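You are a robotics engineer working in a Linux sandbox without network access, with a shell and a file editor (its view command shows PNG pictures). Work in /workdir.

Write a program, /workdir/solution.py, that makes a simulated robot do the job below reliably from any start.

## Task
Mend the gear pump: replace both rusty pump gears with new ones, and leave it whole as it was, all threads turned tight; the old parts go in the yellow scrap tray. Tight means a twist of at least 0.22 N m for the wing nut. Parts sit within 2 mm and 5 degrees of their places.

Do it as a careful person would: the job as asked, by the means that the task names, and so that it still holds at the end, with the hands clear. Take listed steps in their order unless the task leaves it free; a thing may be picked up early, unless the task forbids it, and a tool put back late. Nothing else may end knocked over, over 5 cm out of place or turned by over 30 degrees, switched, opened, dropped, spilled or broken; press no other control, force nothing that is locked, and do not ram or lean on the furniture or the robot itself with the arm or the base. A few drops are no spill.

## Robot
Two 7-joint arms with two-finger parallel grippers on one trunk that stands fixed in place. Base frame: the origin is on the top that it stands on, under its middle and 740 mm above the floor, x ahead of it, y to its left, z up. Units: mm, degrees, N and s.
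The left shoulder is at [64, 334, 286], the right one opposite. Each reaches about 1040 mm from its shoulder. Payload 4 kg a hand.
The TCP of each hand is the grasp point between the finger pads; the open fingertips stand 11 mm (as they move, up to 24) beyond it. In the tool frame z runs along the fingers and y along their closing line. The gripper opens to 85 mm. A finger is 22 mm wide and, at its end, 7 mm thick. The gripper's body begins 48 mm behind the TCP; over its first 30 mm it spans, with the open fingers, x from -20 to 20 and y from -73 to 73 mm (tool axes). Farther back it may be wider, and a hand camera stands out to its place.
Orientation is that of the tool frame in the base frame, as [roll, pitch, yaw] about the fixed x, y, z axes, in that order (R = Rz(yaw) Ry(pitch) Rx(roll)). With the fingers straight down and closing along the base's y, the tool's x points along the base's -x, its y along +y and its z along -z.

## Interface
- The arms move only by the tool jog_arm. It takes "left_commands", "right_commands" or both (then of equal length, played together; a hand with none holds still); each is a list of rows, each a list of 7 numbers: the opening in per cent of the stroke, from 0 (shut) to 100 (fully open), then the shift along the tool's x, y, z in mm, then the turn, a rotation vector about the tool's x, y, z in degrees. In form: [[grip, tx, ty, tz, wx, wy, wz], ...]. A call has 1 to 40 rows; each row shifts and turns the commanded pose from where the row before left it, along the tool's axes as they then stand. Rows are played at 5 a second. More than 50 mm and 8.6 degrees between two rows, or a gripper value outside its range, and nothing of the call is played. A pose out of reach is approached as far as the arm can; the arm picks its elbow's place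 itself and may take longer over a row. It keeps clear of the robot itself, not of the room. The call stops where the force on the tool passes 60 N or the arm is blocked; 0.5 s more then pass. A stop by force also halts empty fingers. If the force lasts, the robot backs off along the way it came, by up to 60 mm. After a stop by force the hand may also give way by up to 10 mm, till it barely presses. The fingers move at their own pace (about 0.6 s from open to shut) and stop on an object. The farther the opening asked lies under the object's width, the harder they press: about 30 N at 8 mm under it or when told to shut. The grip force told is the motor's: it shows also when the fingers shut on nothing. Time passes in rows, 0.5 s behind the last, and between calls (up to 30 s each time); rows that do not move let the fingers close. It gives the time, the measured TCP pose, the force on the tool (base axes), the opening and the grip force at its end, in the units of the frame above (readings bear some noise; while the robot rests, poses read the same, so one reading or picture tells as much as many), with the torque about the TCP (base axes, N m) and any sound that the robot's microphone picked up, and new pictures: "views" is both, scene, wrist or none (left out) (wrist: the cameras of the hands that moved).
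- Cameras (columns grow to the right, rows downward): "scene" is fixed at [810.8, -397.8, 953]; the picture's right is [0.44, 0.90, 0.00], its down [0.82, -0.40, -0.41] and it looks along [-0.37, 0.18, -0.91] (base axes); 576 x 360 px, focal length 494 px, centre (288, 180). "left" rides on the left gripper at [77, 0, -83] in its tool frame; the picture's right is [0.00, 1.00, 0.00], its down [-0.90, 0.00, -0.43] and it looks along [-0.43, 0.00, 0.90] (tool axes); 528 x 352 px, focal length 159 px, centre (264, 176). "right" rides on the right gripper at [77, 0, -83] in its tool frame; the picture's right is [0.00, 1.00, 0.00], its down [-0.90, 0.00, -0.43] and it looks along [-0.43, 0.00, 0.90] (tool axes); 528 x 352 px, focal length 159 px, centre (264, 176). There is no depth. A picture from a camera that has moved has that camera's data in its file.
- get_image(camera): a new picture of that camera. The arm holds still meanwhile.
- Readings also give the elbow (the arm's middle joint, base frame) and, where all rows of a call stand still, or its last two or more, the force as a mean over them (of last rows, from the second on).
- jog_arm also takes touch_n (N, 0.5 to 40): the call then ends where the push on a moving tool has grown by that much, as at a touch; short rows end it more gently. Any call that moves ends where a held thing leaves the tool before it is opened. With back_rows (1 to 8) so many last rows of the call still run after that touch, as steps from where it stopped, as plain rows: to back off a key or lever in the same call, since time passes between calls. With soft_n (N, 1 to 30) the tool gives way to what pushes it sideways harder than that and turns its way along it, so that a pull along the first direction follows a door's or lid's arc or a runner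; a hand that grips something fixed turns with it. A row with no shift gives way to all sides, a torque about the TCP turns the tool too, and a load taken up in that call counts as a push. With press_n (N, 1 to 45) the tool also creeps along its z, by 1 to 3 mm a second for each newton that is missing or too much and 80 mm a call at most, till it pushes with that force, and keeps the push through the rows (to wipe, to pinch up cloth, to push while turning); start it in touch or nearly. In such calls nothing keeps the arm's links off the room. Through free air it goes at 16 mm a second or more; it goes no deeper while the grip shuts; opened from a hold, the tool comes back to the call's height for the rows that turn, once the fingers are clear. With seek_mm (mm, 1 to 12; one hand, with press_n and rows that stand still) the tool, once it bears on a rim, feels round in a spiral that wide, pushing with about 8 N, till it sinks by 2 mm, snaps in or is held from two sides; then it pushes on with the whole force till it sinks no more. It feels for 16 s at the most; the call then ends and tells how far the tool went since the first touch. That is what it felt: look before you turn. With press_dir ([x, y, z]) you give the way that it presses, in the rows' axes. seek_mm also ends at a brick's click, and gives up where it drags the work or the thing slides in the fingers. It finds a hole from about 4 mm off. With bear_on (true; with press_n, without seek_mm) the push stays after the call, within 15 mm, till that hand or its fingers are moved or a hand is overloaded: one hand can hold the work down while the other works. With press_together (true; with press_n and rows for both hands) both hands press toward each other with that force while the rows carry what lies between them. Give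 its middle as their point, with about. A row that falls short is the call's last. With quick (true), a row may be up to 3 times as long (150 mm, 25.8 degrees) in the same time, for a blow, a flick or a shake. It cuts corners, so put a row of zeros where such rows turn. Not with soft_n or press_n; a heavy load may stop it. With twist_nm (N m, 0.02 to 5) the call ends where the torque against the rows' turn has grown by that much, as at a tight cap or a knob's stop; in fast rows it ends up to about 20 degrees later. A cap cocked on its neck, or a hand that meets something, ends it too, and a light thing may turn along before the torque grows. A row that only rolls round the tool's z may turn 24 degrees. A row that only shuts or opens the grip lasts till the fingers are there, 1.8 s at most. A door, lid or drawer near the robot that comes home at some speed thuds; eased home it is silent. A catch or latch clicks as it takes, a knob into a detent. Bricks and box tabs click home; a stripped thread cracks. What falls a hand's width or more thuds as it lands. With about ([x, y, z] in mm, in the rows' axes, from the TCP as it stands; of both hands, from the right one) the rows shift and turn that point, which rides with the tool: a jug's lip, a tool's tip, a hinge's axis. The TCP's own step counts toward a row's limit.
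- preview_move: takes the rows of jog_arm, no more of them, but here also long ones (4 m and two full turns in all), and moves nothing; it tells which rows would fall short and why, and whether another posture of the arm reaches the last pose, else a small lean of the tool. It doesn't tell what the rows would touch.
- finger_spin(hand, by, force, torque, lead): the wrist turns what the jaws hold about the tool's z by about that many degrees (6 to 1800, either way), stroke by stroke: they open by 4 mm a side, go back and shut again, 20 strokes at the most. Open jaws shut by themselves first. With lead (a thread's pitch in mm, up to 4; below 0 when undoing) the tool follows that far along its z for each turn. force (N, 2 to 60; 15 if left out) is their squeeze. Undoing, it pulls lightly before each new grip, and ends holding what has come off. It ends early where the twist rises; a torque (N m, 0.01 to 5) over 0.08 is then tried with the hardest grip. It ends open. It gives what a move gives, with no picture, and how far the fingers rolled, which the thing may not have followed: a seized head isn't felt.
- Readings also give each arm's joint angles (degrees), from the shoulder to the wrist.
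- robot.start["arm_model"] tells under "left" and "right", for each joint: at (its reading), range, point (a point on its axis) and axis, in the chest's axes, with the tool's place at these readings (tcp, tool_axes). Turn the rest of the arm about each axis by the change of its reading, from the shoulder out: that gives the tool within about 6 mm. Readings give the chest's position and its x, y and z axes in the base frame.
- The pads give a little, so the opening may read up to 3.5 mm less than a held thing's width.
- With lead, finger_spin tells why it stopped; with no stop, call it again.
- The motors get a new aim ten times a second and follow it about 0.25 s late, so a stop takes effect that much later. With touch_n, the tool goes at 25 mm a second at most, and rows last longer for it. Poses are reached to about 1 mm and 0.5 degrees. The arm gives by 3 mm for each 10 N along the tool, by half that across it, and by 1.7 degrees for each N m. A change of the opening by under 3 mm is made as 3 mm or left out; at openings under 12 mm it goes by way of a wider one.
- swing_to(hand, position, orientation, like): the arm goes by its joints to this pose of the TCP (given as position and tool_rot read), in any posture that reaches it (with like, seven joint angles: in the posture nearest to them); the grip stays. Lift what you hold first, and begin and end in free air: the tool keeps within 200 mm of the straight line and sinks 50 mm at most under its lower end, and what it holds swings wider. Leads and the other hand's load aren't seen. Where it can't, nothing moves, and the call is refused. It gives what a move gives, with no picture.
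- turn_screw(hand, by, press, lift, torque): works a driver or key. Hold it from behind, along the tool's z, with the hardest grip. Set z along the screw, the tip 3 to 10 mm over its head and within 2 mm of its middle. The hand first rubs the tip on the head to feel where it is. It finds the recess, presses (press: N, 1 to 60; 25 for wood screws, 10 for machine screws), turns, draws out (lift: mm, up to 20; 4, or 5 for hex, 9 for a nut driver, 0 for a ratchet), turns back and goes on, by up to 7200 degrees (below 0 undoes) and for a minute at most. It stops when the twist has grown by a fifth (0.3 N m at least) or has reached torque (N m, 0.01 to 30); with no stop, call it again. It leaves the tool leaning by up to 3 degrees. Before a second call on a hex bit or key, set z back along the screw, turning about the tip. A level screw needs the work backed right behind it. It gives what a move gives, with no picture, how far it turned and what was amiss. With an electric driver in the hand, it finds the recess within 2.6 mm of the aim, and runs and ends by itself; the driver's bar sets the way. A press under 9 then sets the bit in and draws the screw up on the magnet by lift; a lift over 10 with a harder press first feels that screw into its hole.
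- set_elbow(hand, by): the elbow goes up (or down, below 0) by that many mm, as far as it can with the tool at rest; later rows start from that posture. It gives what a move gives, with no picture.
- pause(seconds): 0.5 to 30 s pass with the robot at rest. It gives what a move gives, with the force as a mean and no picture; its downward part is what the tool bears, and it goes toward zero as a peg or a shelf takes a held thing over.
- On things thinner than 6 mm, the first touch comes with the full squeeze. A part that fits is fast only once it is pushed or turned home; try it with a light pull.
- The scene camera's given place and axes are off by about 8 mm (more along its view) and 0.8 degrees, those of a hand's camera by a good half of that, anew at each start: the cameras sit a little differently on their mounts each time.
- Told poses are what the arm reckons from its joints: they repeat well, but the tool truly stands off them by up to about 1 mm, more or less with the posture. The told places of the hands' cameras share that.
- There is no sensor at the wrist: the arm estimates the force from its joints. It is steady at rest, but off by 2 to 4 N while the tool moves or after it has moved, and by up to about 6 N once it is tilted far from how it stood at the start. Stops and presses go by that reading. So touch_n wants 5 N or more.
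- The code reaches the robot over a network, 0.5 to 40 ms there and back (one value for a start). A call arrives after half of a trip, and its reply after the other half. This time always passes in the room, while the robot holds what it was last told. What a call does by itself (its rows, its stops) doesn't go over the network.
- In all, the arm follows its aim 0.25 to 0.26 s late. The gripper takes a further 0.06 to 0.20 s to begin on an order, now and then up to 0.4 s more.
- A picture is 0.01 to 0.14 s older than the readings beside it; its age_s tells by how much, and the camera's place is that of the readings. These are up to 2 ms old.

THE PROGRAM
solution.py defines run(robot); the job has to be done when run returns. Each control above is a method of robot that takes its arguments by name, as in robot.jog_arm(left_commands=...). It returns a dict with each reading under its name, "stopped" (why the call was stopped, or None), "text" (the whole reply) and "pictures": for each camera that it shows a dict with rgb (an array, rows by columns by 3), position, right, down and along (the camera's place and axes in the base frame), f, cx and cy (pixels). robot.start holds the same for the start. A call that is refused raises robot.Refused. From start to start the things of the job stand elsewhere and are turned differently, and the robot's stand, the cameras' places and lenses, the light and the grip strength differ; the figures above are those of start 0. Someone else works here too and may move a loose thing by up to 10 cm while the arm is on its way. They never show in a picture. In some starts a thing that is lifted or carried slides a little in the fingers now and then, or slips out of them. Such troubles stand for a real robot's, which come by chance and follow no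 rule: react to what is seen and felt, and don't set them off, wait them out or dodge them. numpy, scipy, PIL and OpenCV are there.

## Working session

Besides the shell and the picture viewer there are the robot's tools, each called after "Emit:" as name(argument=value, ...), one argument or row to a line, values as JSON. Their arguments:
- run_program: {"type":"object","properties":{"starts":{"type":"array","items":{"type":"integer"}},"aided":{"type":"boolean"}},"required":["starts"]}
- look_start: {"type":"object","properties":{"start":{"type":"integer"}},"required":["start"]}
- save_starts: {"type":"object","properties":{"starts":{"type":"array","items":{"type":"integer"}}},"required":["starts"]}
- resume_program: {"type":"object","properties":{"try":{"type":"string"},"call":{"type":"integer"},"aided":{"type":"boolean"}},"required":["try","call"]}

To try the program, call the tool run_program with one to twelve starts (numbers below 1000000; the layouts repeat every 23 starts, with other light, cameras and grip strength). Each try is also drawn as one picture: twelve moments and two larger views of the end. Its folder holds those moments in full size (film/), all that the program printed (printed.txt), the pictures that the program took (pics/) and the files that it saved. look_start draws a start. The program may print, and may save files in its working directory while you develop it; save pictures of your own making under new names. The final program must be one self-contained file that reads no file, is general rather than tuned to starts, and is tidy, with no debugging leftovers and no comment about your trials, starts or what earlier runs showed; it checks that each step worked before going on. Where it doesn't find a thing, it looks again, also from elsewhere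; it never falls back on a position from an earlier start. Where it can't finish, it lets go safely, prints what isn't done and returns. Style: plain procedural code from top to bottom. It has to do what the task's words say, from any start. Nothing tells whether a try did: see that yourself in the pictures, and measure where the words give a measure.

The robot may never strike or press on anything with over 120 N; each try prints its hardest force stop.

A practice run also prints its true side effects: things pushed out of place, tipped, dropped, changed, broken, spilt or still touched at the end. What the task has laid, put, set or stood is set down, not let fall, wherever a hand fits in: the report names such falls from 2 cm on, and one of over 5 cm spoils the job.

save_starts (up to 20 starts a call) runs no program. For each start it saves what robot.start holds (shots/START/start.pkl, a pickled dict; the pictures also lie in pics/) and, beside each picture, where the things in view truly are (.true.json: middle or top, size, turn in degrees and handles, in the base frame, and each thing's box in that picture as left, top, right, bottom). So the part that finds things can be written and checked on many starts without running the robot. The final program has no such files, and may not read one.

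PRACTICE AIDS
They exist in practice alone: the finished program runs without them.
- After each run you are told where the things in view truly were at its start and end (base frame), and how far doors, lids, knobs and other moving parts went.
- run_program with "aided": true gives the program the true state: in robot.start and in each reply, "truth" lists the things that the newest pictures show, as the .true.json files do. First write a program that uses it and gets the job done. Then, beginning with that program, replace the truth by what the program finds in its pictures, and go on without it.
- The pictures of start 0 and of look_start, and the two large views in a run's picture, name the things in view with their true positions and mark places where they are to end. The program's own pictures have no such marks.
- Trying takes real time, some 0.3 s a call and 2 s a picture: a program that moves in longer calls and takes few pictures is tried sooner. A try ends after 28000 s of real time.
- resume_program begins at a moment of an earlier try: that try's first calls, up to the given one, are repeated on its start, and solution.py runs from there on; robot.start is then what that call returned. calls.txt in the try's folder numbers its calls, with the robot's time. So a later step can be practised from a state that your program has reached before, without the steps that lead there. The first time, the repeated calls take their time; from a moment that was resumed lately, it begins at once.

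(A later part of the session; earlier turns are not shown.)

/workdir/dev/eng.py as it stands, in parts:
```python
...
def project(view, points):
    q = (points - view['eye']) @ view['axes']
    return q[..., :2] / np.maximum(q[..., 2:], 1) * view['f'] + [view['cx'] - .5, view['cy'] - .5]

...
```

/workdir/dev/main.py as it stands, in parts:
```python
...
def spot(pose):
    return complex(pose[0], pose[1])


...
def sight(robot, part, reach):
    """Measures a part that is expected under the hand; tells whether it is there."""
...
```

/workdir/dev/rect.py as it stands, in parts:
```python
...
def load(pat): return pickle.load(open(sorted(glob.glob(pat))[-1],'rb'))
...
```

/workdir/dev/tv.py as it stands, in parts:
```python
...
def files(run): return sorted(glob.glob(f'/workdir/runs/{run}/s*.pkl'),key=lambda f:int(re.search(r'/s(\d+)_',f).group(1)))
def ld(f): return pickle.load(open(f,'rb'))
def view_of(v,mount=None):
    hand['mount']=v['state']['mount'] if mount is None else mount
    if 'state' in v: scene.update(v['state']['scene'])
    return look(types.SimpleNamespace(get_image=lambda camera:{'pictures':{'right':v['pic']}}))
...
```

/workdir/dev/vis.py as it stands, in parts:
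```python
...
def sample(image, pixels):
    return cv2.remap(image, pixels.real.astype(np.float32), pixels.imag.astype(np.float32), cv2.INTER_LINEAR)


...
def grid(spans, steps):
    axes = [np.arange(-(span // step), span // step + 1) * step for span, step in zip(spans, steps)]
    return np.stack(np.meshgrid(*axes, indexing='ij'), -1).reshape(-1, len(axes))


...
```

```bash
cd /workdir; sed -n 420,830p dev/main.py
```

```text
def track_pump(view):
    """Measures the pump anew, as it stands loose on the board."""
    pose, mark = match(view, BASE, scene['pump'], 5, 3)
    if mark < .12:
        raise Mishap('the pump is not where it was')
    scene['pump'] = pose


def seat_pose(seat):
    return within(scene['pump'], *seat)


def alike(part):
    return [p['pose'] for p in scene['parts'] if p is not part and p['model'] is part['model'] and p['pose'] is not None]


def search(robot, part):
    """Looks for a part around its last place, then all over the board."""
    places = [spot(within(scene['board'], x, 0)) for x in (0, 200, -200)]
    for xy in ([] if part['pose'] is None else [spot(part['pose'])]) + places:
        travel(robot, xy + 30, 150)
        pose, mark = scan(look(robot), part, xy, alike(part))
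        if mark > part['sure']:
            part.update(pose=pose, seat=None)
            return
    raise Unfinished(f"the {part['name']} is not found")


def sight(robot, part, reach):
    """Measures a part that is expected under the hand; tells whether it is there."""
    view = look(robot)
    if part['seat']:
        track_pump(view)
        part['pose'] = seat_pose(part['seat'])
        return True
    pose, mark = match(view, part['model'], part['pose'], reach, min(part['period'] / 2, 35))
    if mark > part['sure']:
        part['pose'] = pose
    return mark > part['sure']


def bare_spot(robot, part):
    """A pose on the bare board, beside the pump, with room for the hand."""
    view = look(robot)
    xy = spot(scene['board']) + level_map(0, 620, 240, 2) * heading(scene['board'][3])
    odd = (np.abs(tints(view, xy, TOP)) > [.09, .15, .5]).any(2)
    room = 2 * cv2.distanceTransform(1 - odd.astype(np.uint8), cv2.DIST_L2, 5)
    beside = local(scene['pump'], xy)
    good = (room > 24) & (np.abs(beside - beside.real.clip(-130, 60)) > 103) & (beside.real > -80)
    for other in scene['parts']:
        if other is not part and other['pose'] is not None and not other['seat']:
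            good &= np.abs(xy - spot(other['pose'])) > 65
    if not good.any():
        raise Mishap('no bare place is in view')
    best = xy[good][np.abs(beside - 100j)[good].argmin()]
    return np.array([best.real, best.imag, TOP, 0.])


def tray_spot(robot):
    """A pose on the tray's floor, clear of its walls and of what lies in it."""
    view = look(robot)
    xy = level_map(scene['tray'], 400, 400, 2)
    yellow = (tints(view, xy, TRAY_FLOOR)[..., 1] > .4) & (tints(view, xy, TRAY_RIM)[..., 1] > .4)
    room = 2 * cv2.distanceTransform(yellow.astype(np.uint8), cv2.DIST_L2, 5)
    good = room > np.clip(room.max() - 1, 23, 29)
    if not good.any():
        raise Mishap('no room is seen in the tray')
    best = xy[good][np.abs(xy[good] - spot(SHOULDER)).argmin()]
    return np.array([best.real, best.imag, TRAY_FLOOR, 0.])


# ---------------------------------------------------------------- handling parts

def facing(yaw, period):
    """The hand's yaws that suit a part turned so, the handiest first."""
    yaws = wrap(yaw, period) + period * np.arange(-12, 13)
    return sorted(yaws[(yaws > -285) & (yaws < 25)], key=abs)


def pick(robot, part, bound_for):
    """Takes a part between the fingers and notes how it sits there."""
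    rise_to(robot, HOVER)
    hand['opening'] = part['gape']
    for _ in range(3):
        travel(robot, spot(part['pose']), yaw=facing(part['pose'][3], part['period'])[0])
        if sight(robot, part, 12):
            break
        search(robot, part)
    else:
        raise Mishap(f"the {part['name']} is not seen well")
    xy, foot = spot(part['pose']), part['pose'][2]
    yaw = facing(part['pose'][3], part['period'])[0]
    lean = lean_for([(p, z + part['pinch']) for p in (xy, bound_for) for z in (TOP, OVER)], yaw)
    if lean is None:
        raise Mishap(f"the {part['name']} is out of reach")
    move(robot, upright(xy, max(foot + part['height'] + 14, 108 * bool(part['seat'])), yaw, lean), 20)
    if not sight(robot, part, 3):
        raise Mishap(f"the {part['name']} has moved")
    yaw += wrap(part['pose'][3] - yaw, part['period'])
    if ease_down(robot, upright(spot(part['pose']), foot + part['pinch'], yaw, lean), touch_n=9):
        raise Mishap(f"the fingers met something at the {part['name']}")
    grip(robot, 0)
    if abs(reading('opening') - part['width']) > 3:
        raise Mishap(f"the {part['name']} is not gripped well")
    here = measured()
    twist = wrap(part['pose'][3] - here[3], part['period']) if part['width'] < 20 else 0.
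    part['hold'] = np.array([local(here, spot(part['pose'])).real, foot - here[2], twist])


def hand_for(part, pose):
    """The hand's pose that has the held part at this pose."""
    along, below, twist = part['hold']
    yaw = facing(pose[3] - twist, part['period'])[0]
    return upright(spot(pose) - along * heading(yaw), pose[2] - below, yaw, hand['aim'][4])


def carry(robot, part, goal):
    """Lifts the held part straight out and takes it over the goal."""
    level = OVER - part['hold'][1]
    rise_to(robot, min(hand['aim'][2] + 30, level), 5)
    rise_to(robot, level)
    part['seat'] = None
    move(robot, hand_for(part, np.r_[goal[:2], OVER, goal[3]]))


def check_hold(view, part):
    """Measures how far the held part has slid down or turned in the fingers."""
    here = measured()
    along, below, twist = part['hold']
    expected = within(here, along, here[2] + below - 2, twist)
    pose, mark = match(view, part['model'], expected, 0, 14 * (part['width'] < 20), 7, 1)
    if mark > .15:
        part['hold'] = np.array([along, pose[2] - here[2], pose[3] - here[3]])


def lower(robot, part, goal, depth):
    """Lowers the held part till it bears; tells how high over the goal it stopped."""
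    target = hand_for(part, goal)
    if not move(robot, raised(target, -depth), 2, 0, touch_n=8):
        raise Mishap(f"the {part['name']} met no support")
    return measured()[2] - target[2]


def release(robot, part, pose):
    """Lets go of a part that has been set down, and checks that it stays."""
    part['pose'] = pose
    grip(robot, part['gape'])
    part['hold'] = None
    rise_to(robot, pose[2] + part['height'] + 22, 10)
    found, mark = match(look(robot), part['model'], pose, 3, min(part['period'] / 2, 35))
    if mark > .6 * part['sure']:
        part['pose'] = found
    return mark > .6 * part['sure']


def set_down(robot, part, goal):
    """Sets the held part on a level support."""
    move(robot, raised(hand_for(part, goal), 14), 20)
    if lower(robot, part, goal, 9) > 7:
        raise Mishap(f"something is under the {part['name']}")
    if not release(robot, part, goal):
        raise Mishap(f"the {part['name']} did not stay where it was set")


def park(robot, part):
    """Lays the held part aside: on its rails if it has any, else on the bare board."""
    if 'rails' in part:
        goal = within(scene['board'], part['rails'], RAIL_TOP)
        carry(robot, part, goal)
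    else:
        carry(robot, part, within(scene['pump'], 40 + 90j, TOP))
        goal = bare_spot(robot, part)
        carry(robot, part, goal)
    set_down(robot, part, goal)


def scrap(robot, part):
    """Sets the held part in the tray."""
    carry(robot, part, np.array([scene['tray'].real - 20, scene['tray'].imag, 0, 0]))
    goal = tray_spot(robot)
    carry(robot, part, goal)
    set_down(robot, part, goal)


def fit(robot, part, seat, entry):
    """Lowers the held part into its seat in the pump, which it enters at the height entry."""
    carry(robot, part, seat_pose(seat))
    view = look(robot)
    track_pump(view)
    check_hold(view, part)
    ease_down(robot, raised(hand_for(part, seat_pose(seat)), entry + 3 - seat[1]))
    shifts = [0, 1, -1, 1j, -1j, 0, 0, 1.4 + 1.4j, -1.4 - 1.4j, 1.4 - 1.4j, -1.4 + 1.4j, 2.5, -2.5]
    twists = np.array([0, 0, 0, 0, 0, 1, -1, 0, 0, 0, 0, 0, 0]) * (6 if part['period'] == 30 else 1)
    for attempt, (shift, twist) in enumerate(zip(shifts, twists)):
        goal = seat_pose((seat[0] + shift, seat[1], seat[2] + twist))
        if attempt:
            move(robot, raised(hand['aim'], 4), 3, 0)
            move(robot, raised(hand_for(part, goal), hand['aim'][2] - hand_for(part, goal)[2]), 3, .8)
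        if lower(robot, part, goal, 8) < 3:
            break
    else:
        raise Mishap(f"the {part['name']} does not go into its seat")
    seen = release(robot, part, seat_pose(seat))
    if not seen:
        raise Mishap(f"the {part['name']} is not seen in its seat")
    part['seat'] = (seat[0], seat[1], part['pose'][3] - scene['pump'][3])


def recover(robot, part):
    """Leaves the hand empty and clear after a mishap."""
    if part['hold'] is not None and holding():
        return
    if part['hold'] is not None:
        part.update(pose=within(measured(), 0, TOP), hold=None, seat=None)
    grip(robot, max(part['gape'], float(reading('opening')) + 8))
    rise_to(robot, HOVER)


def persist(robot, part, step, *details):
    """Does a step with a part, starting it over after a mishap."""
    for attempt in range(6):
        try:
            if attempt:
                recover(robot, part)
                if part['hold'] is not None:
                    park(robot, part)
            return step(robot, part, *details)
        except Mishap as mishap:
            print(f"{part['name']}: {mishap}")
    raise Unfinished(f"the {part['name']} could not be handled")


# ---------------------------------------------------------------- wing nuts

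def clasp(robot, nut, yaw):
    """Grips a nut on its stud anew, with the hand at this yaw."""
    grip(robot, 50)
    if abs(yaw - hand['aim'][3]) > 10:
        roll(robot, yaw - hand['aim'][3])
    move(robot, upright(spot(seat_pose(nut['seat'])), NUT_SEAT + nut['out'] * LEAD + NUT['pinch'], yaw), 3, .5)
    grip(robot, 0)
    if abs(reading('opening') - NUT['width']) > 3:
        raise Mishap('the wing nut is not gripped well')


def come_to_nut(robot, nut, lowest):
    """Measures a nut on its stud and grips it, with the hand's yaw just above lowest."""
    rise_to(robot, HOVER)
    hand['opening'] = 50
    travel(robot, spot(seat_pose(nut['seat'])), HOVER + 8, lowest + 90)
    view = look(robot)
    track_pump(view)
    pose, mark = match(view, NUT['model'], seat_pose((nut['seat'][0], NUT_SEAT + nut['out'] * LEAD)), 1, 90, step=1)
    if mark < .6 * NUT['sure']:
        raise Mishap('the wing nut is not seen on its stud')
    yaw = (pose[3] - lowest) % 180 + lowest
    goal = upright(spot(seat_pose(nut['seat'])), pose[2] + NUT['pinch'], yaw)
    move(robot, np.r_[goal[:2], hand['aim'][2], goal[3:]])
    if ease_down(robot, goal, touch_n=9):
        raise Mishap('the fingers met something at the wing nut')
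    clasp(robot, nut, yaw)


def turn_nut(robot, nut, by, **options):
    """Turns the gripped nut along its thread, out if by is above zero; tells whether it met resistance."""
    before = hand['aim'][3]
    resisted = roll(robot, by, LEAD, **options)
    nut['out'] = max(nut['out'] + hand['aim'][3] - before, 0)
    return resisted


def comes_free(robot):
    """Pulls lightly on the gripped nut, and stays up if it follows."""
    height, force = measured()[2], reading('ft_force')[2]
    jog(robot, [[0, 0, -1.75, 0, 0, 0]] * 2 + [np.zeros(6)] * 2, raised(hand['aim'], 3.5))
    note('pull', measured()[2] - height, reading('ft_force')[2], force)
    if measured()[2] - height > 2 and reading('ft_force')[2] > -4:
        return True
    jog(robot, [[0, 0, 3.5, 0, 0, 0]], raised(hand['aim'], -3.5))
    return False


def unscrew(robot, nut):
    """Turns a nut off its stud. Its last part goes in small steps, as a loose nut jams when turned on."""
    come_to_nut(robot, nut, -272)
    while THREAD - nut['out'] > 240:
        by = min(max(-90 - hand['aim'][3], 5), THREAD - 234 - nut['out'])
        if turn_nut(robot, nut, by, twist_nm=.6 if nut['out'] else 1.):
            raise Mishap('the wing nut resists')
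        if hand['aim'][3] > -105:
            clasp(robot, nut, hand['aim'][3] - 180)
    for _ in range(40):
        turn_nut(robot, nut, 20, per=10, twist_nm=.6)
        if comes_free(robot):
            note('free at', nut['out'])
            nut['hold'] = np.array([0., -NUT['pinch'], 0.])
            return
        if hand['aim'][3] > 0:
            clasp(robot, nut, hand['aim'][3] - 180)
    raise Unfinished('a wing nut does not come off')


def snug(robot, nut):
    """Turns on by degrees till the nut bears firmly; tells whether it does."""
    twists = []
    for _ in range(45):
        twist = reading('ft_torque')[2]
        twists.append(float(twist))
        if twist > .62 and len(twists) > 1:
            note('snug', twists, hand['aim'][3], nut['out'])
            return True
        turn_nut(robot, nut, -.7 if twist > .35 else -1.5, rest=2)
    note('not snug', twists)
    return False


def screw_on(robot, nut):
    """Turns a nut that rests on its stud down till it is tight."""
    come_to_nut(robot, nut, -160)
    move(robot, raised(hand['aim'], -1.5), 3, 0)
    for stroke in range(30):
        by = -185 - hand['aim'][3]
        if by < -1 and turn_nut(robot, nut, by, per=22.5 if nut['out'] > 500 else 10, twist_nm=.5) and snug(robot, nut):
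            break
        if hand['aim'][3] < -170:
            if stroke == 1 and comes_free(robot):
                raise Mishap('the wing nut has not caught its thread')
            clasp(robot, nut, hand['aim'][3] + 180)
    else:
        raise Unfinished('a wing nut does not come tight')
    grip(robot, 50)
    rise_to(robot, HOVER, 10)
    view = look(robot)
    track_pump(view)
    pose, mark = match(view, NUT['model'], seat_pose((nut['seat'][0], NUT_SEAT + 3)), 0, 90, 6, 1)
    note('tight', pose, mark)
    if pose[2] > NUT_SEAT + 2.5:
        raise Unfinished('a wing nut is stuck above the cover')


# ---------------------------------------------------------------- the job

def take_off(robot, part):
    if 'out' in part and part['seat']:
        unscrew(robot, part)
    else:
        pick(robot, part, spot(scene['pump']))
    park(robot, part)


def throw_out(robot, part):
    pick(robot, part, scene['tray'])
    scrap(robot, part)


def put_in(robot, part, seat, entry):
    pick(robot, part, spot(scene['pump']))
    fit(robot, part, seat, entry)


def new_part(name, kind, seat=None, **more):
    part = dict(kind, name=name, seat=seat, pose=seat and seat_pose(seat), hold=None, **more)
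    scene['parts'].append(part)
    return part


def mend(robot):
    get_ready(robot)
    survey(robot)
    nuts = [new_part('wing nut', NUT, (x, NUT_SEAT, 0), out=0.) for x in (-STUD, STUD)]
    cover = new_part('cover', COVER, (0, COVER_SEAT, 0), rails=-165 + 74j)
    plate = new_part('wear plate', PLATE, (0, PLATE_SEAT, 0), rails=-165 - 10j)
    rusty = [new_part('rusty gear', GEAR, (x, GEAR_SEAT, 0)) for x in (-SHAFT, SHAFT)]
    fresh = [new_part('new gear', GEAR) for _ in range(2)]

    for gear in fresh:
        persist(robot, gear, search)
        offset = local(scene['board'], spot(gear['pose'])) - (cover['rails'] + plate['rails']) / 2
        if abs(offset.real) < 85 and abs(offset.imag) < 125:
            persist(robot, gear, take_off)
    for part in nuts + [cover, plate]:
        persist(robot, part, take_off)
    for gear in rusty:
        persist(robot, gear, throw_out)

    persist(robot, fresh[0], put_in, (-SHAFT, GEAR_SEAT, 0), PLATE_SEAT)
    persist(robot, fresh[1], put_in, (SHAFT, GEAR_SEAT, 15 - fresh[0]['seat'][2]), PLATE_SEAT)
    persist(robot, plate, put_in, (0, PLATE_SEAT, 0), 100)
    persist(robot, cover, put_in, (0, COVER_SEAT, 0), 100)
    for nut, x in zip(nuts, (-STUD, STUD)):
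        persist(robot, nut, put_in, (x, STUD_MOUTH, 0), 100)
        nut['out'] = THREAD
        persist(robot, nut, screw_on)
    travel(robot, spot(scene['pump']), 240)


def note(*words):
    pass


def run(robot):
    hand.update(reply=robot.start, opening=85., mount=np.zeros(6))
    hand['aim'] = measured()
    scene['parts'] = []
    try:
        mend(robot)
        print('The pump is mended.')
    except (Mishap, Unfinished) as reason:
        print('Not finished:', reason)
```

```bash
cd /workdir; cat dev/hook.py dev/tv.py dev/mk.sh dev/vw.py dev/c5.py; ls runs/016_start8 | head -80; cat runs/016_start8/log.txt | cut -c1-220 | head -120
```

```text
# ======== development hook (not part of the final program)
import pickle as _pk, inspect as _in, time as _tm
np.set_printoptions(precision=1, suppress=True, linewidth=220)
_L = open('log.txt', 'w'); _D = {'n': 0, 'truth': None}
def note(*w):
    print(f"{hand['reply']['t']:6.1f}", *[np.round(x, 2) if isinstance(x, float) else x for x in w], file=_L, flush=True)
def _who():
    return '-'.join([f.function for f in _in.stack(0) if f.function in globals() and not f.function.startswith('_') and f.function not in ('run', 'mend', 'persist', 'look', 'jog', 'match', 'note')][:2][::-1])
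class _Proxy:
    def __init__(s, r): s.r = r; s.start = r.start; s.Refused = r.Refused
    def __getattr__(s, k): return getattr(s.r, k)
    def get_image(s, camera):
        q = s.r.get_image(camera=camera); _D['n'] += 1; _D['truth'] = q.get('truth')
        st = {'scene': {k: v for k, v in scene.items()}, 'mount': hand['mount'], 'aim': hand['aim']}
        _pk.dump({'pic': q['pictures'][camera], 'r': {k: v for k, v in hand['reply'].items() if k != 'pictures'}, 'truth': q.get('truth'), 'state': st}, open(f"s{_D['n']:03d}_{_who()}.pkl", 'wb'))
        return q
    def jog_arm(s, **k):
        q = s.r.jog_arm(**k)
        ex = [l for l in q['text'].split('\n') if not l.startswith(('left_', 'right_', 'chest', 't:', 'right joints allow', 'left joints allow'))]
        if ex: note('  jog', _who(), q['right_position'], q['right_ft_force'], q['right_ft_torque'][2], q['right_opening'], str(ex)[:170])
        if 'after' in _D: _D['after'](s.r, q, k)
        return q
_best_of = best_of
def best_of(view, model, poses, steps):
    t0 = _tm.process_time(); pose, mark = _best_of(view, model, poses, steps)
    names = {id(GEAR['model']): 'gear', id(NUT['model']): 'wing', id(PLATE['model']): 'plate', id(COVER['model']): 'cover', id(BASE): 'body', id(BOARD): 'board'}
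    n = names.get(id(model)); err = ''
    if n and _D['truth']:
        c = [t for t in _D['truth'] if n in t['name'] and (n != 'gear' or t['name'].endswith('gear')) and 'foot_top_z' in t]
        if c:
            t = min(c, key=lambda t: abs(spot(t['centre']) - spot(pose)))
            err = f"err {pose[0]-t['centre'][0]:.1f} {pose[1]-t['centre'][1]:.1f} {pose[2]-t['foot_top_z'][0]:.1f} {wrap(pose[3]-t['yaw'], 30 if n == 'gear' else 180):.1f}" + (f" tilt {t['tilt']}" if t['tilt'] else '')
    if n: note(f"s{_D['n']:03d}", _who().replace('-best_of', ''), n, pose, f'{mark:.2f}', err, f'{_tm.process_time()-t0:.1f}s' if _tm.process_time() - t0 > 1 else '')
    return pose, mark
_calibrate = calibrate
def calibrate(v, p):
    r = _calibrate(v, p); note('cal', np.round(r[0], 2).tolist(), np.round(r[1], 2).tolist(), r[2]); return r
_lower = lower
def lower(robot, part, goal, depth):
    e = (measured() - hand_for(part, goal)); r = _lower(robot, part, goal, depth)
    note('LOWER', part['name'], 'off', e[[0, 1, 3]], 'then', (measured() - hand_for(part, goal))[:2], 'short', float(r), 'hold', part['hold'], 'F', reading('ft_force')); return r
_persist = persist
def persist(robot, part, step, *d):
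    note('==', step.__name__, part['name']); return _persist(robot, part, step, *d)
_recover = recover
def recover(robot, part):
    note('!! recover', part['name'], measured(), reading('opening')); return _recover(robot, part)
_run = run
def run(robot):
    _run(_Proxy(robot)); print('t', hand['reply']['t'])
import sys; sys.path.insert(0,'/workdir/dev')
import pickle,re,glob,time,types
from rect import sheet
import main
from main import *
np.set_printoptions(precision=2,suppress=True,linewidth=200)
def files(run): return sorted(glob.glob(f'/workdir/runs/{run}/s*.pkl'),key=lambda f:int(re.search(r'/s(\d+)_',f).group(1)))
def ld(f): return pickle.load(open(f,'rb'))
def view_of(v,mount=None):
    hand['mount']=v['state']['mount'] if mount is None else mount
    if 'state' in v: scene.update(v['state']['scene'])
    return look(types.SimpleNamespace(get_image=lambda camera:{'pictures':{'right':v['pic']}}))
RUNS=['011_start1','011_start3','012_start2','012_start4','012_start5','012_start6']
def draw(view, model, pose, box=330, pad=12):
    xy,z = placed(model, np.array([pose], float))[:2]; uv = project(view, xy,z)[0]; uv=np.c_[uv.real,uv.imag]
    seen = main.seen(view,model,np.array([pose],float))[0] if hasattr(main,'seen') else np.ones(len(uv),bool)
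    lo = np.clip(uv.min(0) - pad, 0, [500, 330]).astype(int); hi = np.clip(uv.max(0) + pad, lo + 10, [528, 352]).astype(int)
    k = box / max(hi - lo)
    im = cv2.resize(view['rgb'][lo[1]:hi[1], lo[0]:hi[0], ::-1], None, fx=k, fy=k, interpolation=cv2.INTER_CUBIC)
    for u in uv[seen]:
        q = np.round((u - lo + .5) * k - .5).astype(int)
        if 0 <= q[0] < im.shape[1] and 0 <= q[1] < im.shape[0]: cv2.circle(im, tuple(map(int, q)), 1, (255, 255, 0), -1)
    return im
def axis_err(d1,d2,depths=(30,60,110,140)):
    a=np.radians(25.5); M=np.array([[0,1,0],[-np.cos(a),0,-np.sin(a)],[-np.sin(a),0,np.cos(a)]]).T; C=np.array([77.4,0,-82.2]); out=[]
    c=[(C+M@d[:3],M@Rotation.from_rotvec(d[3:],degrees=True).as_matrix()) for d in(d1,d2)]
    for z in depths:
        r=c[1][1]@(c[0][1].T@(np.array([0,0,z])-c[0][0])); out.append((c[1][0]+r*(z-c[1][0][2])/r[2])[:2])
    return np.array(out).T
cd /workdir; cat dev/main.py dev/hook.py "$@" > solution.py; python -m py_compile solution.py
import sys, pickle, cv2, numpy as np
# usage: vw.py scale cols file[:x0,y0,x1,y1] ...
sc=float(sys.argv[1]); cols=int(sys.argv[2]); ims=[]
for a in sys.argv[3:]:
    f,*c=a.split(":"); import glob; f=sorted(glob.glob(f))[-1]
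    im = pickle.load(open(f,'rb'))['pic']['rgb'][...,::-1] if f.endswith('pkl') else cv2.imread(f)
    if c:
        x0,y0,x1,y1=map(int,c[0].split(',')); im=im[y0:y1,x0:x1]
    ims.append(cv2.resize(im,None,fx=sc,fy=sc,interpolation=cv2.INTER_CUBIC))
h=max(i.shape[0] for i in ims); w=max(i.shape[1] for i in ims)
ims=[np.pad(i,((0,h-i.shape[0]),(0,w-i.shape[1]),(0,0))) for i in ims]
while len(ims)%cols: ims.append(ims[0]*0)
cv2.imwrite('/workdir/v/m.png',np.vstack([np.hstack(ims[i:i+cols]) for i in range(0,len(ims),cols)]))
from tv import *
import ref
A=[ld(f) for f in files('016_start8')]
d0=A[10]['state']['mount']
d,n,r=ref.calib2(A[:31],475,d0,srs=(4,3,2)); print('grain',d,n,r,'used',d0,*axis_err(d,d0))
print(ref.calib2(A[:31],475,np.r_[d,0],srs=(2,)))
ims=[]
for mt in (d0,d):
    print(mt)
    for v in A[:7]+[A[10],A[13]]:
        w=view_of(v,mt); p,m=match(w,WHOLE if v is not A[13] else BASE,np.array([474.5,-183,12,0]),4,1,4,1); p2,m2=match(w,BASE,np.array([474.5,-183,12,0]),4,1,0,1)
        print(w['eye'],p,'%.2f'%m,p2,'%.2f'%m2, '%.2f'%score(w,WHOLE,A[10]['state']['scene']['pump'])[0])
        if mt is d0: ims.append(draw(w,WHOLE,A[10]['state']['scene']['pump'],440))
sheet(ims,3)
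calls.txt
film.png
log.txt
printed.txt
s001_survey.pkl
s002_survey.pkl
s003_survey.pkl
s004_survey.pkl
s005_survey.pkl
s006_survey.pkl
s007_survey.pkl
s008_search.pkl
s009_search.pkl
s010_search.pkl
s011_unscrew-come_to_nut.pkl
s012_park-bare_spot.pkl
s013_set_down-release.pkl
s014_unscrew-come_to_nut.pkl
s015_park-bare_spot.pkl
s016_set_down-release.pkl
s017_pick-sight.pkl
s018_pick-sight.pkl
s019_set_down-release.pkl
s020_pick-sight.pkl
s021_pick-sight.pkl
s022_set_down-release.pkl
s023_pick-sight.pkl
s024_pick-sight.pkl
s025_scrap-tray_spot.pkl
s026_set_down-release.pkl
s027_pick-sight.pkl
s028_pick-sight.pkl
s029_scrap-tray_spot.pkl
s030_set_down-release.pkl
s031_pick-sight.pkl
s032_pick-sight.pkl
s033_pick-sight.pkl
s034_pick-search.pkl
s035_pick-search.pkl
s036_pick-search.pkl
s037_pick-search.pkl
solution.py
  20.5 s001 red_base body [ 469.1 -185.2   -2.3    0.2] 0.50 err -5.9 -2.2 -14.3 0.2 
  39.7 cal [2.24, -0.3, -6.63, -0.54, 0.08, 0.37] [474.23, -183.04, 12.0, -0.27] 0.44
  39.7 s007 survey board [ 472.1 -195.    12.    -0.3] 0.46 err -2.9 0.0 12.0 -0.3 
  39.7 == search new gear
  42.6 s008 scan gear [ 588.6 -246.    12.     7.3] 0.26 err -2.4 -0.0 0.0 -0.7 
  42.6 == search new gear
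  43.5 s009 scan gear [ 434.6 -178.5   12.    15.8] 0.15 err -156.4 67.5 0.0 7.8 
  45.4 s010 scan gear [ 623.5 -332.7   12.     5.5] 0.49 err -1.5 1.3 0.0 -0.5 
  45.4 == take_off wing nut
  51.1 s011 track_pump body [ 474.  -182.9   12.    -0.2] 0.48 err -1.0 0.1 0.0 -0.2 
  51.1 s011 come_to_nut wing [ 431.  -183.1   86.    -0.7] 0.52 err -1.0 -0.1 0.0 -0.7 
 161.4 pull 0.1 -10.3 0.0
 165.1 pull 0.1 -10.0 -0.1
 168.0 pull 0.0 -11.2 0.4
 170.9 pull 0.0 -11.8 0.1
 173.8 pull 0.0 -11.3 -0.1
 177.5 pull 3.3 -1.6 0.8
 177.5 free at 2190.0
 186.0   jog lower-move [474.4, -78.2, 37.6] [-1.1, -0.1, 0.6] 0.16 15.5 ["stopped in row 11 (right hand): the force on the tool changed by as much as was asked; the commanded pose now lies on the row's line, as far alon
 188.7 LOWER wing nut off [-0.6  0.6  0.1] then [-0.2  0.8] short -0.4 hold [  0. -10.   0.] F [-1.1 -0.1  0.6]
 191.3 s013 release wing [472.7 -78.1  12.   -8.4] 0.50 err -1.3 -0.1 0.0 -0.4 
 191.3 == take_off wing nut
 198.4 s014 track_pump body [ 471.9 -183.    12.    -0.2] 0.44 err -3.1 0.0 0.0 -0.2 
 198.4 s014 come_to_nut wing [ 516.5 -183.6   86.    -0.2] 0.57 err -1.5 -0.6 0.0 -0.2 
 312.9 pull 0.1 -6.0 0.1
 315.8 pull 0.0 -5.2 1.3
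 318.7 pull 0.0 -6.0 0.0
 321.7 pull 0.0 -6.9 -0.8
 324.7 pull 0.1 -4.3 1.4
 327.6 pull 2.6 -4.0 -1.4
 330.5 pull 3.1 -0.2 0.4
 330.5 free at 2210.0
 339.5   jog lower-move [406.7, -77.8, 38.0] [-0.6, -0.3, 1.1] 0.13 15.5 ["stopped in row 10 (right hand): the force on the tool changed by as much as was asked; the commanded pose now lies on the row's line, as far alon
 342.1 LOWER wing nut off [-0.1  0.4  0. ] then [0.1 0.9] short 0.0 hold [  0. -10.   0.] F [-0.6 -0.3  1.1]
 344.5 s016 release wing [404.9 -77.7  12.  -13. ] 0.46 err -2.1 0.3 0.0 -1.0 
 344.5 == take_off cover
 348.1 s017 track_pump body [ 473.8 -183.3   12.    -0. ] 0.48 err -0.2 0.7 0.0 -0.0 
 349.1 s018 track_pump body [ 474.3 -183.3   12.     0.2] 0.47 err 0.3 0.7 0.0 0.2 
 361.5   jog lower-move [308.5, -120.3, 45.1] [1.0, -1.9, -2.0] 0.14 50.0 ["stopped in row 10 (right hand): the force on the tool changed by as much as was asked; the commanded pose now lies on the row's line, as far alo
 364.1 LOWER cover off [ 0.5 -0.4 -0.2] then [ 0.9 -0.1] short -0.5 hold [-0.2 -7.6  0. ] F [ 1.  -1.9 -2. ]
 366.3 s019 release cover [ 307.7 -119.8   22.    -0.5] 0.56 err -1.3 0.2 0.0 -0.5 
 366.3 == take_off wear plate
 370.1 s020 track_pump body [ 474.1 -183.3   12.    -0.1] 0.48 err 0.1 0.7 0.0 -0.1 
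 371.9 s021 track_pump body [ 473.8 -183.3   12.    -0.1] 0.47 err -0.2 0.7 0.0 -0.1 
 383.8   jog lower-move [307.5, -204.1, 42.0] [-0.2, -0.2, -3.4] 0.04 56.0 ["stopped in row 11 (right hand): the force on the tool changed by as much as was asked; the commanded pose now lies on the row's line, as far al
 386.5 LOWER wear plate off [-0.3  0.5 -0.1] then [0.5 0.1] short -0.3 hold [ 0.  -4.3  0. ] F [-0.2 -0.2 -3.4]
 388.6 s022 release plate [ 306.5 -204.3   22.    -0.5] 0.53 err -0.5 -0.3 0.0 -0.5 
 388.6 == throw_out rusty gear
 392.6 s023 track_pump body [ 474.  -183.1   12.     0.2] 0.41 err -0.0 0.9 0.0 0.2 
 393.6 s024 track_pump body [ 473.8 -183.8   12.    -0.2] 0.44 err -0.2 0.2 0.0 -0.2 
 406.5   jog lower-move [645.9, -169.1, 72.7] [1.6, 0.6, 1.0] 0.15 12.0 ["stopped in row 11 (right hand): the force on the tool changed by as much as was asked; the commanded pose now lies on the row's line, as far along
 409.3 LOWER rusty gear off [ 0.5 -0.2  0.3] then [ 0.6 -0. ] short 0.2 hold [ -0.8 -40.5   0.1] F [1.6 0.6 1. ]
 411.7 s026 release gear [ 642.5 -169.5   16.     0.8] 0.26 err -2.5 0.5 0.0 -0.2 
 411.7 == throw_out rusty gear
 414.2 s027 track_pump body [ 473.5 -183.4   12.     0. ] 0.46 err -0.5 0.6 0.0 0.0 
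 415.3 s028 track_pump body [ 473.6 -183.3   12.    -0.1] 0.43 err -0.4 0.7 0.0 -0.1 
 428.1   jog lower-move [643.8, -123.5, 72.7] [0.6, 1.1, 1.7] 0.08 12.0 ["stopped in row 11 (right hand): the force on the tool changed by as much as was asked; the commanded pose now lies on the row's line, as far along
 430.7 LOWER rusty gear off [ 0.7 -0.1  0. ] then [ 0.7 -0.3] short -0.0 hold [ -0.7 -40.7  -0.3] F [0.6 1.1 1.7]
 432.9 s030 release gear [ 641.9 -123.4   16.    15.1] 0.30 err -2.1 0.6 0.0 0.1 
 432.9 == put_in new gear
 435.4 s031 sight gear [ 589.2 -246.8   12.     5.8] 0.30 err -0.8 -0.8 0.0 -2.2 
 436.6 s032 sight gear [ 589.7 -251.    12.     8.9] 0.04 err -66.3 -14.0 11.0 -10.1 tilt 119 
 436.6 !! recover new gear [ 589.1 -246.9   74.4    5.8    0.2    0.1] 28.0
 440.1 s033 sight gear [ 598.6 -253.5   12.    19.5] 0.08 err -57.4 -16.5 11.0 0.5 tilt 119 
 440.9 s034 scan gear [ 505.1 -155.7   12.    11. ] 0.16 err -139.9 14.3 -4.0 10.0 
 442.5 s035 scan gear [ 473.8 -201.    12.     1.2] 0.16 err -171.2 -31.0 -4.0 0.2 
 444.6 s036 scan gear [ 749.5 -165.1   12.    31.8] 0.12 err 104.5 4.9 -4.0 0.8 
 447.7 s037 scan gear [ 280.2 -202.8   12.    15.6] 0.17 err -343.8 131.2 0.0 9.6 
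```

```bash
cd /workdir; python dev/vw.py 2 2 'runs/016_start8/s014*' 'runs/016_start8/s011*' 'runs/016_start8/s023*' 'runs/016_start8/s028*'; python - <<'E'
import pickle
v=pickle.load(open('/workdir/runs/016_start8/s028_pick-sight.pkl','rb'))
for t in v['truth']: print({k:t[k] for k in t if k not in('box',)})
E
```

```text
{'name': 'new pump gear', 'centre': [624.0, -334.0, 37.0], 'size': [34.0, 34.0, 49.0], 'yaw': 6.0, 'tilt': 0, 'foot_top_z': [12.0, 61.0]}
{'name': 'new pump gear', 'centre': [590.0, -246.0, 37.0], 'size': [34.0, 34.0, 49.0], 'yaw': 98.0, 'tilt': 0, 'foot_top_z': [12.0, 61.0]}
{'name': 'bronze wear plate', 'centre': [307.0, -204.0, 26.0], 'size': [114.0, 56.0, 8.0], 'yaw': 0.0, 'tilt': 0, 'foot_top_z': [22.0, 30.0]}
{'name': 'red pump cover', 'centre': [309.0, -120.0, 33.0], 'size': [108.0, 50.0, 21.0], 'yaw': 0.0, 'tilt': 0, 'foot_top_z': [22.0, 43.0]}
{'name': 'wing nut', 'centre': [474.0, -78.0, 23.0], 'size': [38.0, 16.0, 22.0], 'yaw': 172.0, 'tilt': 0, 'foot_top_z': [12.0, 34.0]}
{'name': 'wing nut', 'centre': [407.0, -78.0, 23.0], 'size': [38.0, 16.0, 22.0], 'yaw': 168.0, 'tilt': 0, 'foot_top_z': [12.0, 34.0]}
{'name': 'rusty pump gear', 'centre': [645.0, -170.0, 41.0], 'size': [34.0, 34.0, 49.0], 'yaw': 1.0, 'tilt': 0, 'foot_top_z': [16.0, 65.0]}
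{'name': 'rusty pump gear', 'centre': [489.0, -184.0, 56.0], 'size': [34.0, 34.0, 49.0], 'yaw': 15.0, 'tilt': 0, 'foot_top_z': [31.0, 80.0]}
{'name': 'scrap', 'top': [689.0, -140.0, 16.0], 'size': [144.0, 114.0], 'yaw': 0.0}
{'name': 'red pump body', 'centre': [474.0, -184.0, 56.0], 'size': [150.0, 104.0, 88.0], 'yaw': 0.0, 'tilt': 0, 'foot_top_z': [12.0, 100.0]}
{'name': 'gear pump job board', 'centre': [474.0, -195.0, 11.0], 'size': [680.0, 300.0, 22.0], 'yaw': 0.0, 'tilt': 0, 'foot_top_z': [0.0, 22.0]}
{'name': 'yellow scrap tray', 'centre': [689.0, -140.0, 26.0], 'size': [150.0, 120.0, 28.0], 'yaw': 0.0, 'tilt': 0, 'foot_top_z': [12.0, 40.0]}
{'name': 'gear pump leaflet', 'centre': [373.0, 98.0, 133.0], 'size': [420.0, 193.0, 265.0], 'yaw': 0.0, 'tilt': 0, 'foot_top_z': [0.0, 265.0]}
```

View /workdir/v/m.png

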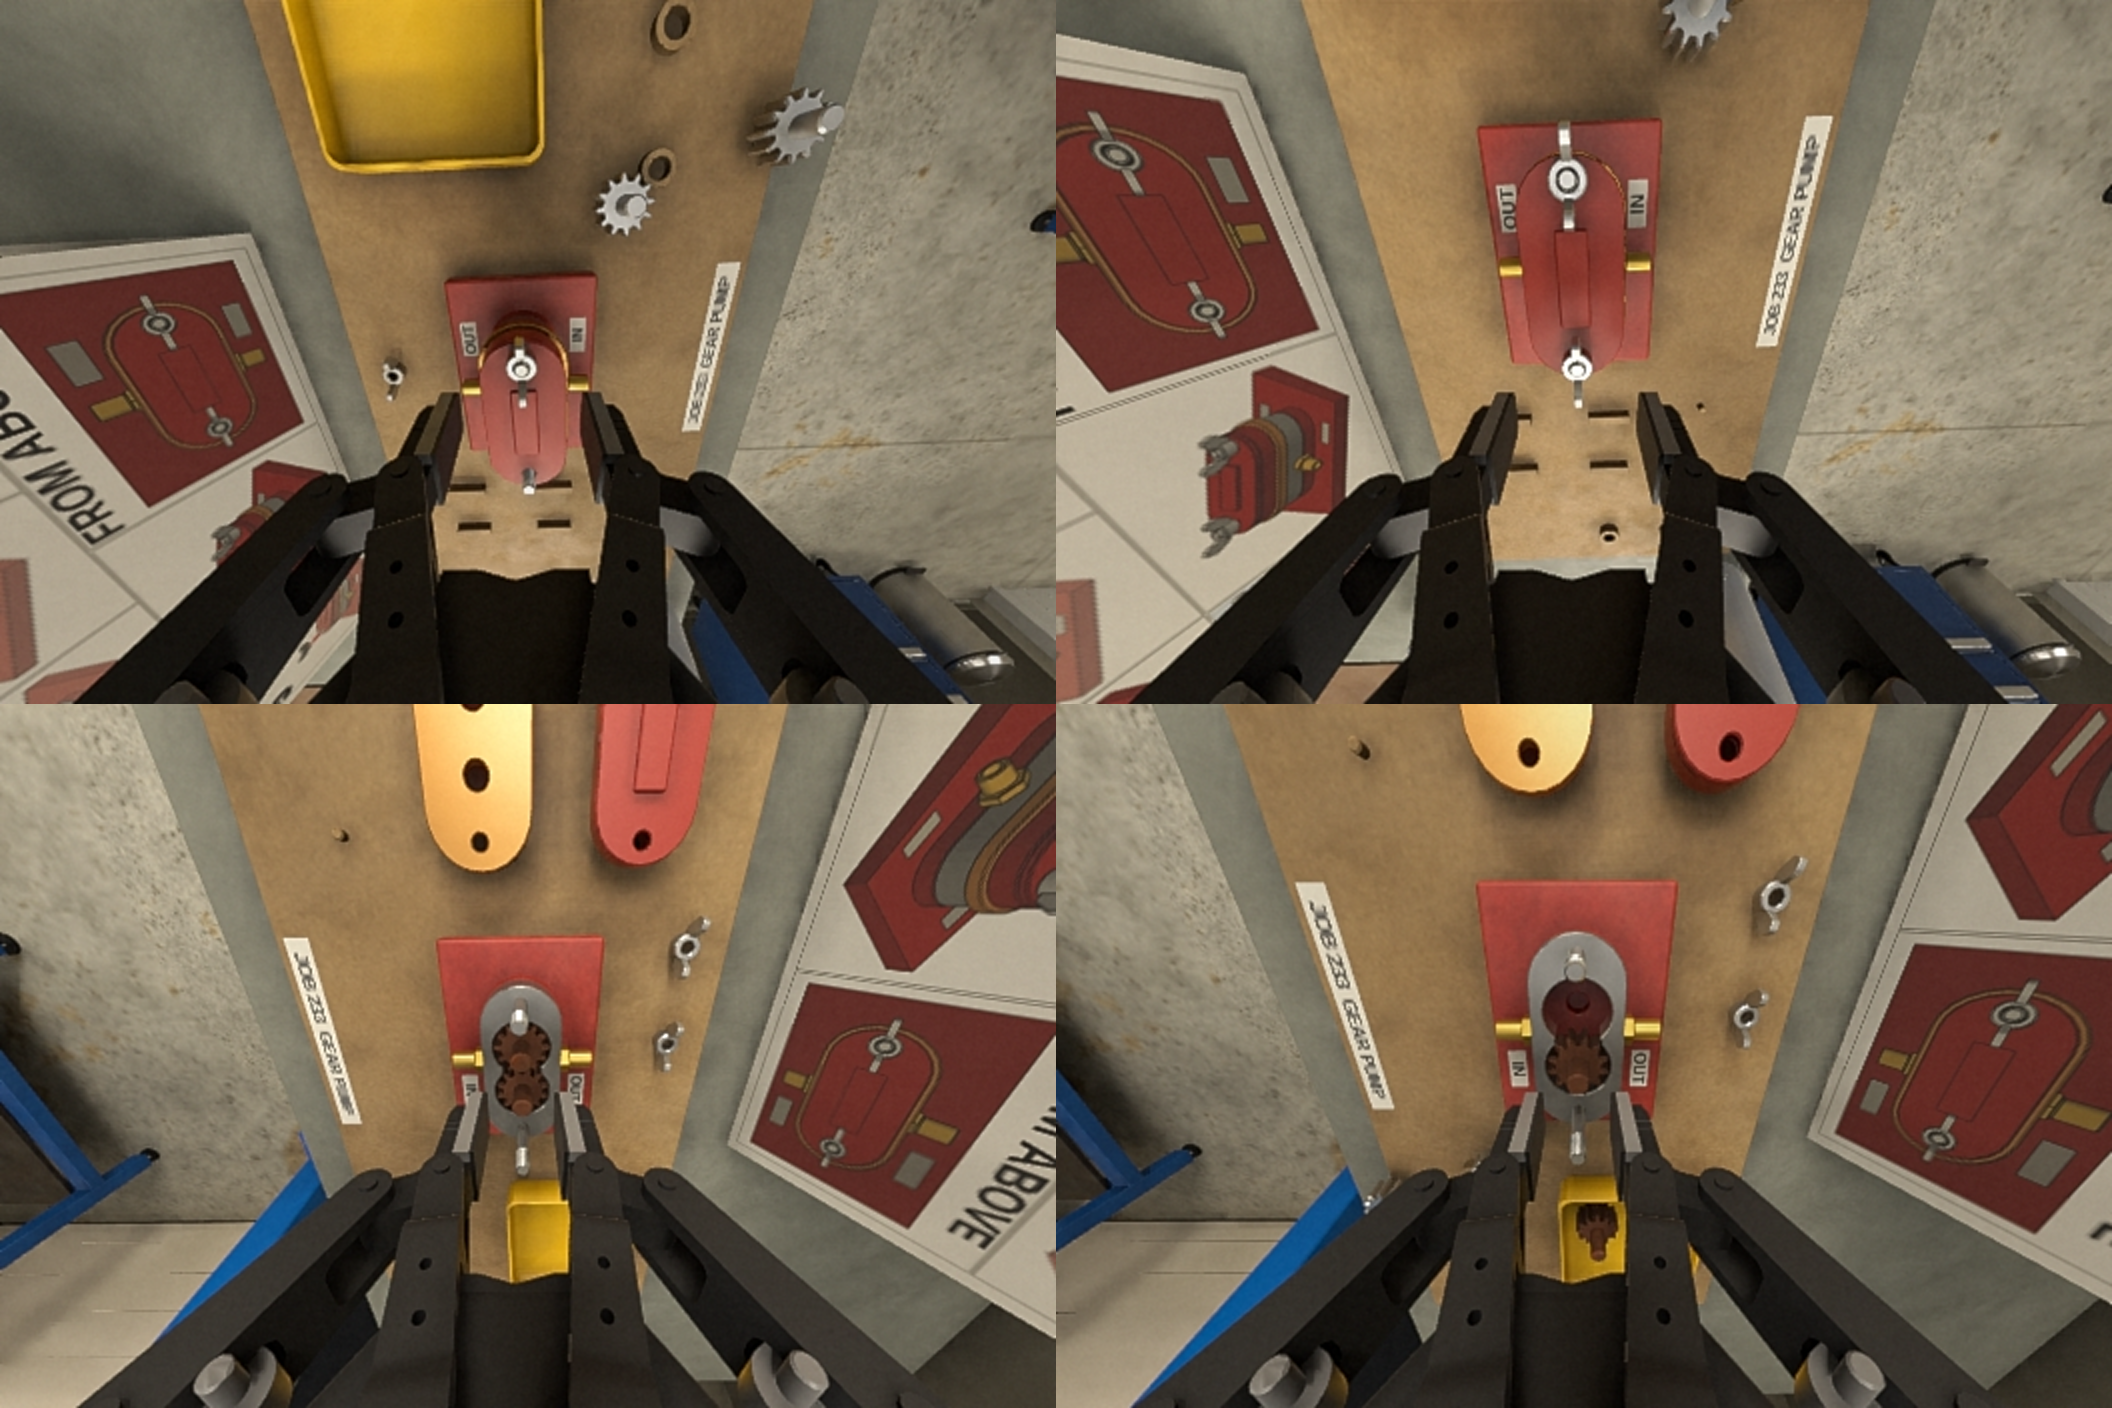

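```bash
cd /workdir/dev; cat > p1.py <<'E'
from tv import *
import matplotlib; matplotlib.use('Agg'); import matplotlib.pyplot as plt
A=[ld(f) for f in files('016_start8')]
mt=np.array([2.17,0.37,-6.85,-0.44,0.12,0.16])
P=474.3-183j
fig,ax=plt.subplots(6,4,figsize=(20,18))
for i,k in enumerate([1,2,3,4,6,13]):
    w=view_of(A[k],mt)
    for j,(n,half,oth) in enumerate([(1,75,45),(-1,75,45),(1j,52,68),(-1j,52,68)]):
        s=np.arange(-8,8,.2); t=np.r_[np.arange(-oth,-oth+14),np.arange(oth-14,oth)]
        xy=P+n*(half+s[None])+1j*n*t[:,None]
        c=sample(w['rgb'].astype(np.float32),project(w,xy,28.)).mean(0)
        d=((spot(w['eye'])-P)/n).real-half
        a=ax[i,j]; a.plot(s,c[:,0],'r',s,c[:,1],'g',s,c[:,2],'b',s,c[:,1]-.3*c[:,0],'k'); a.axvline(0); a.grid()
        if d>0: a.axvline(d*16/(w['eye'][2]-12),c='m')
        a.set_title(f's{k+1} n={n} d={d:.0f} h={w["eye"][2]:.0f}')
plt.tight_layout(); plt.savefig('../v/m.png',dpi=80)
E
python p1.py
```

```text
Traceback (most recent call last):
  File "/workdir/dev/p1.py", line 2, in <module>
    import matplotlib; matplotlib.use('Agg'); import matplotlib.pyplot as plt
    ^^^^^^^^^^^^^^^^^
ModuleNotFoundError: No module named 'matplotlib'
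```

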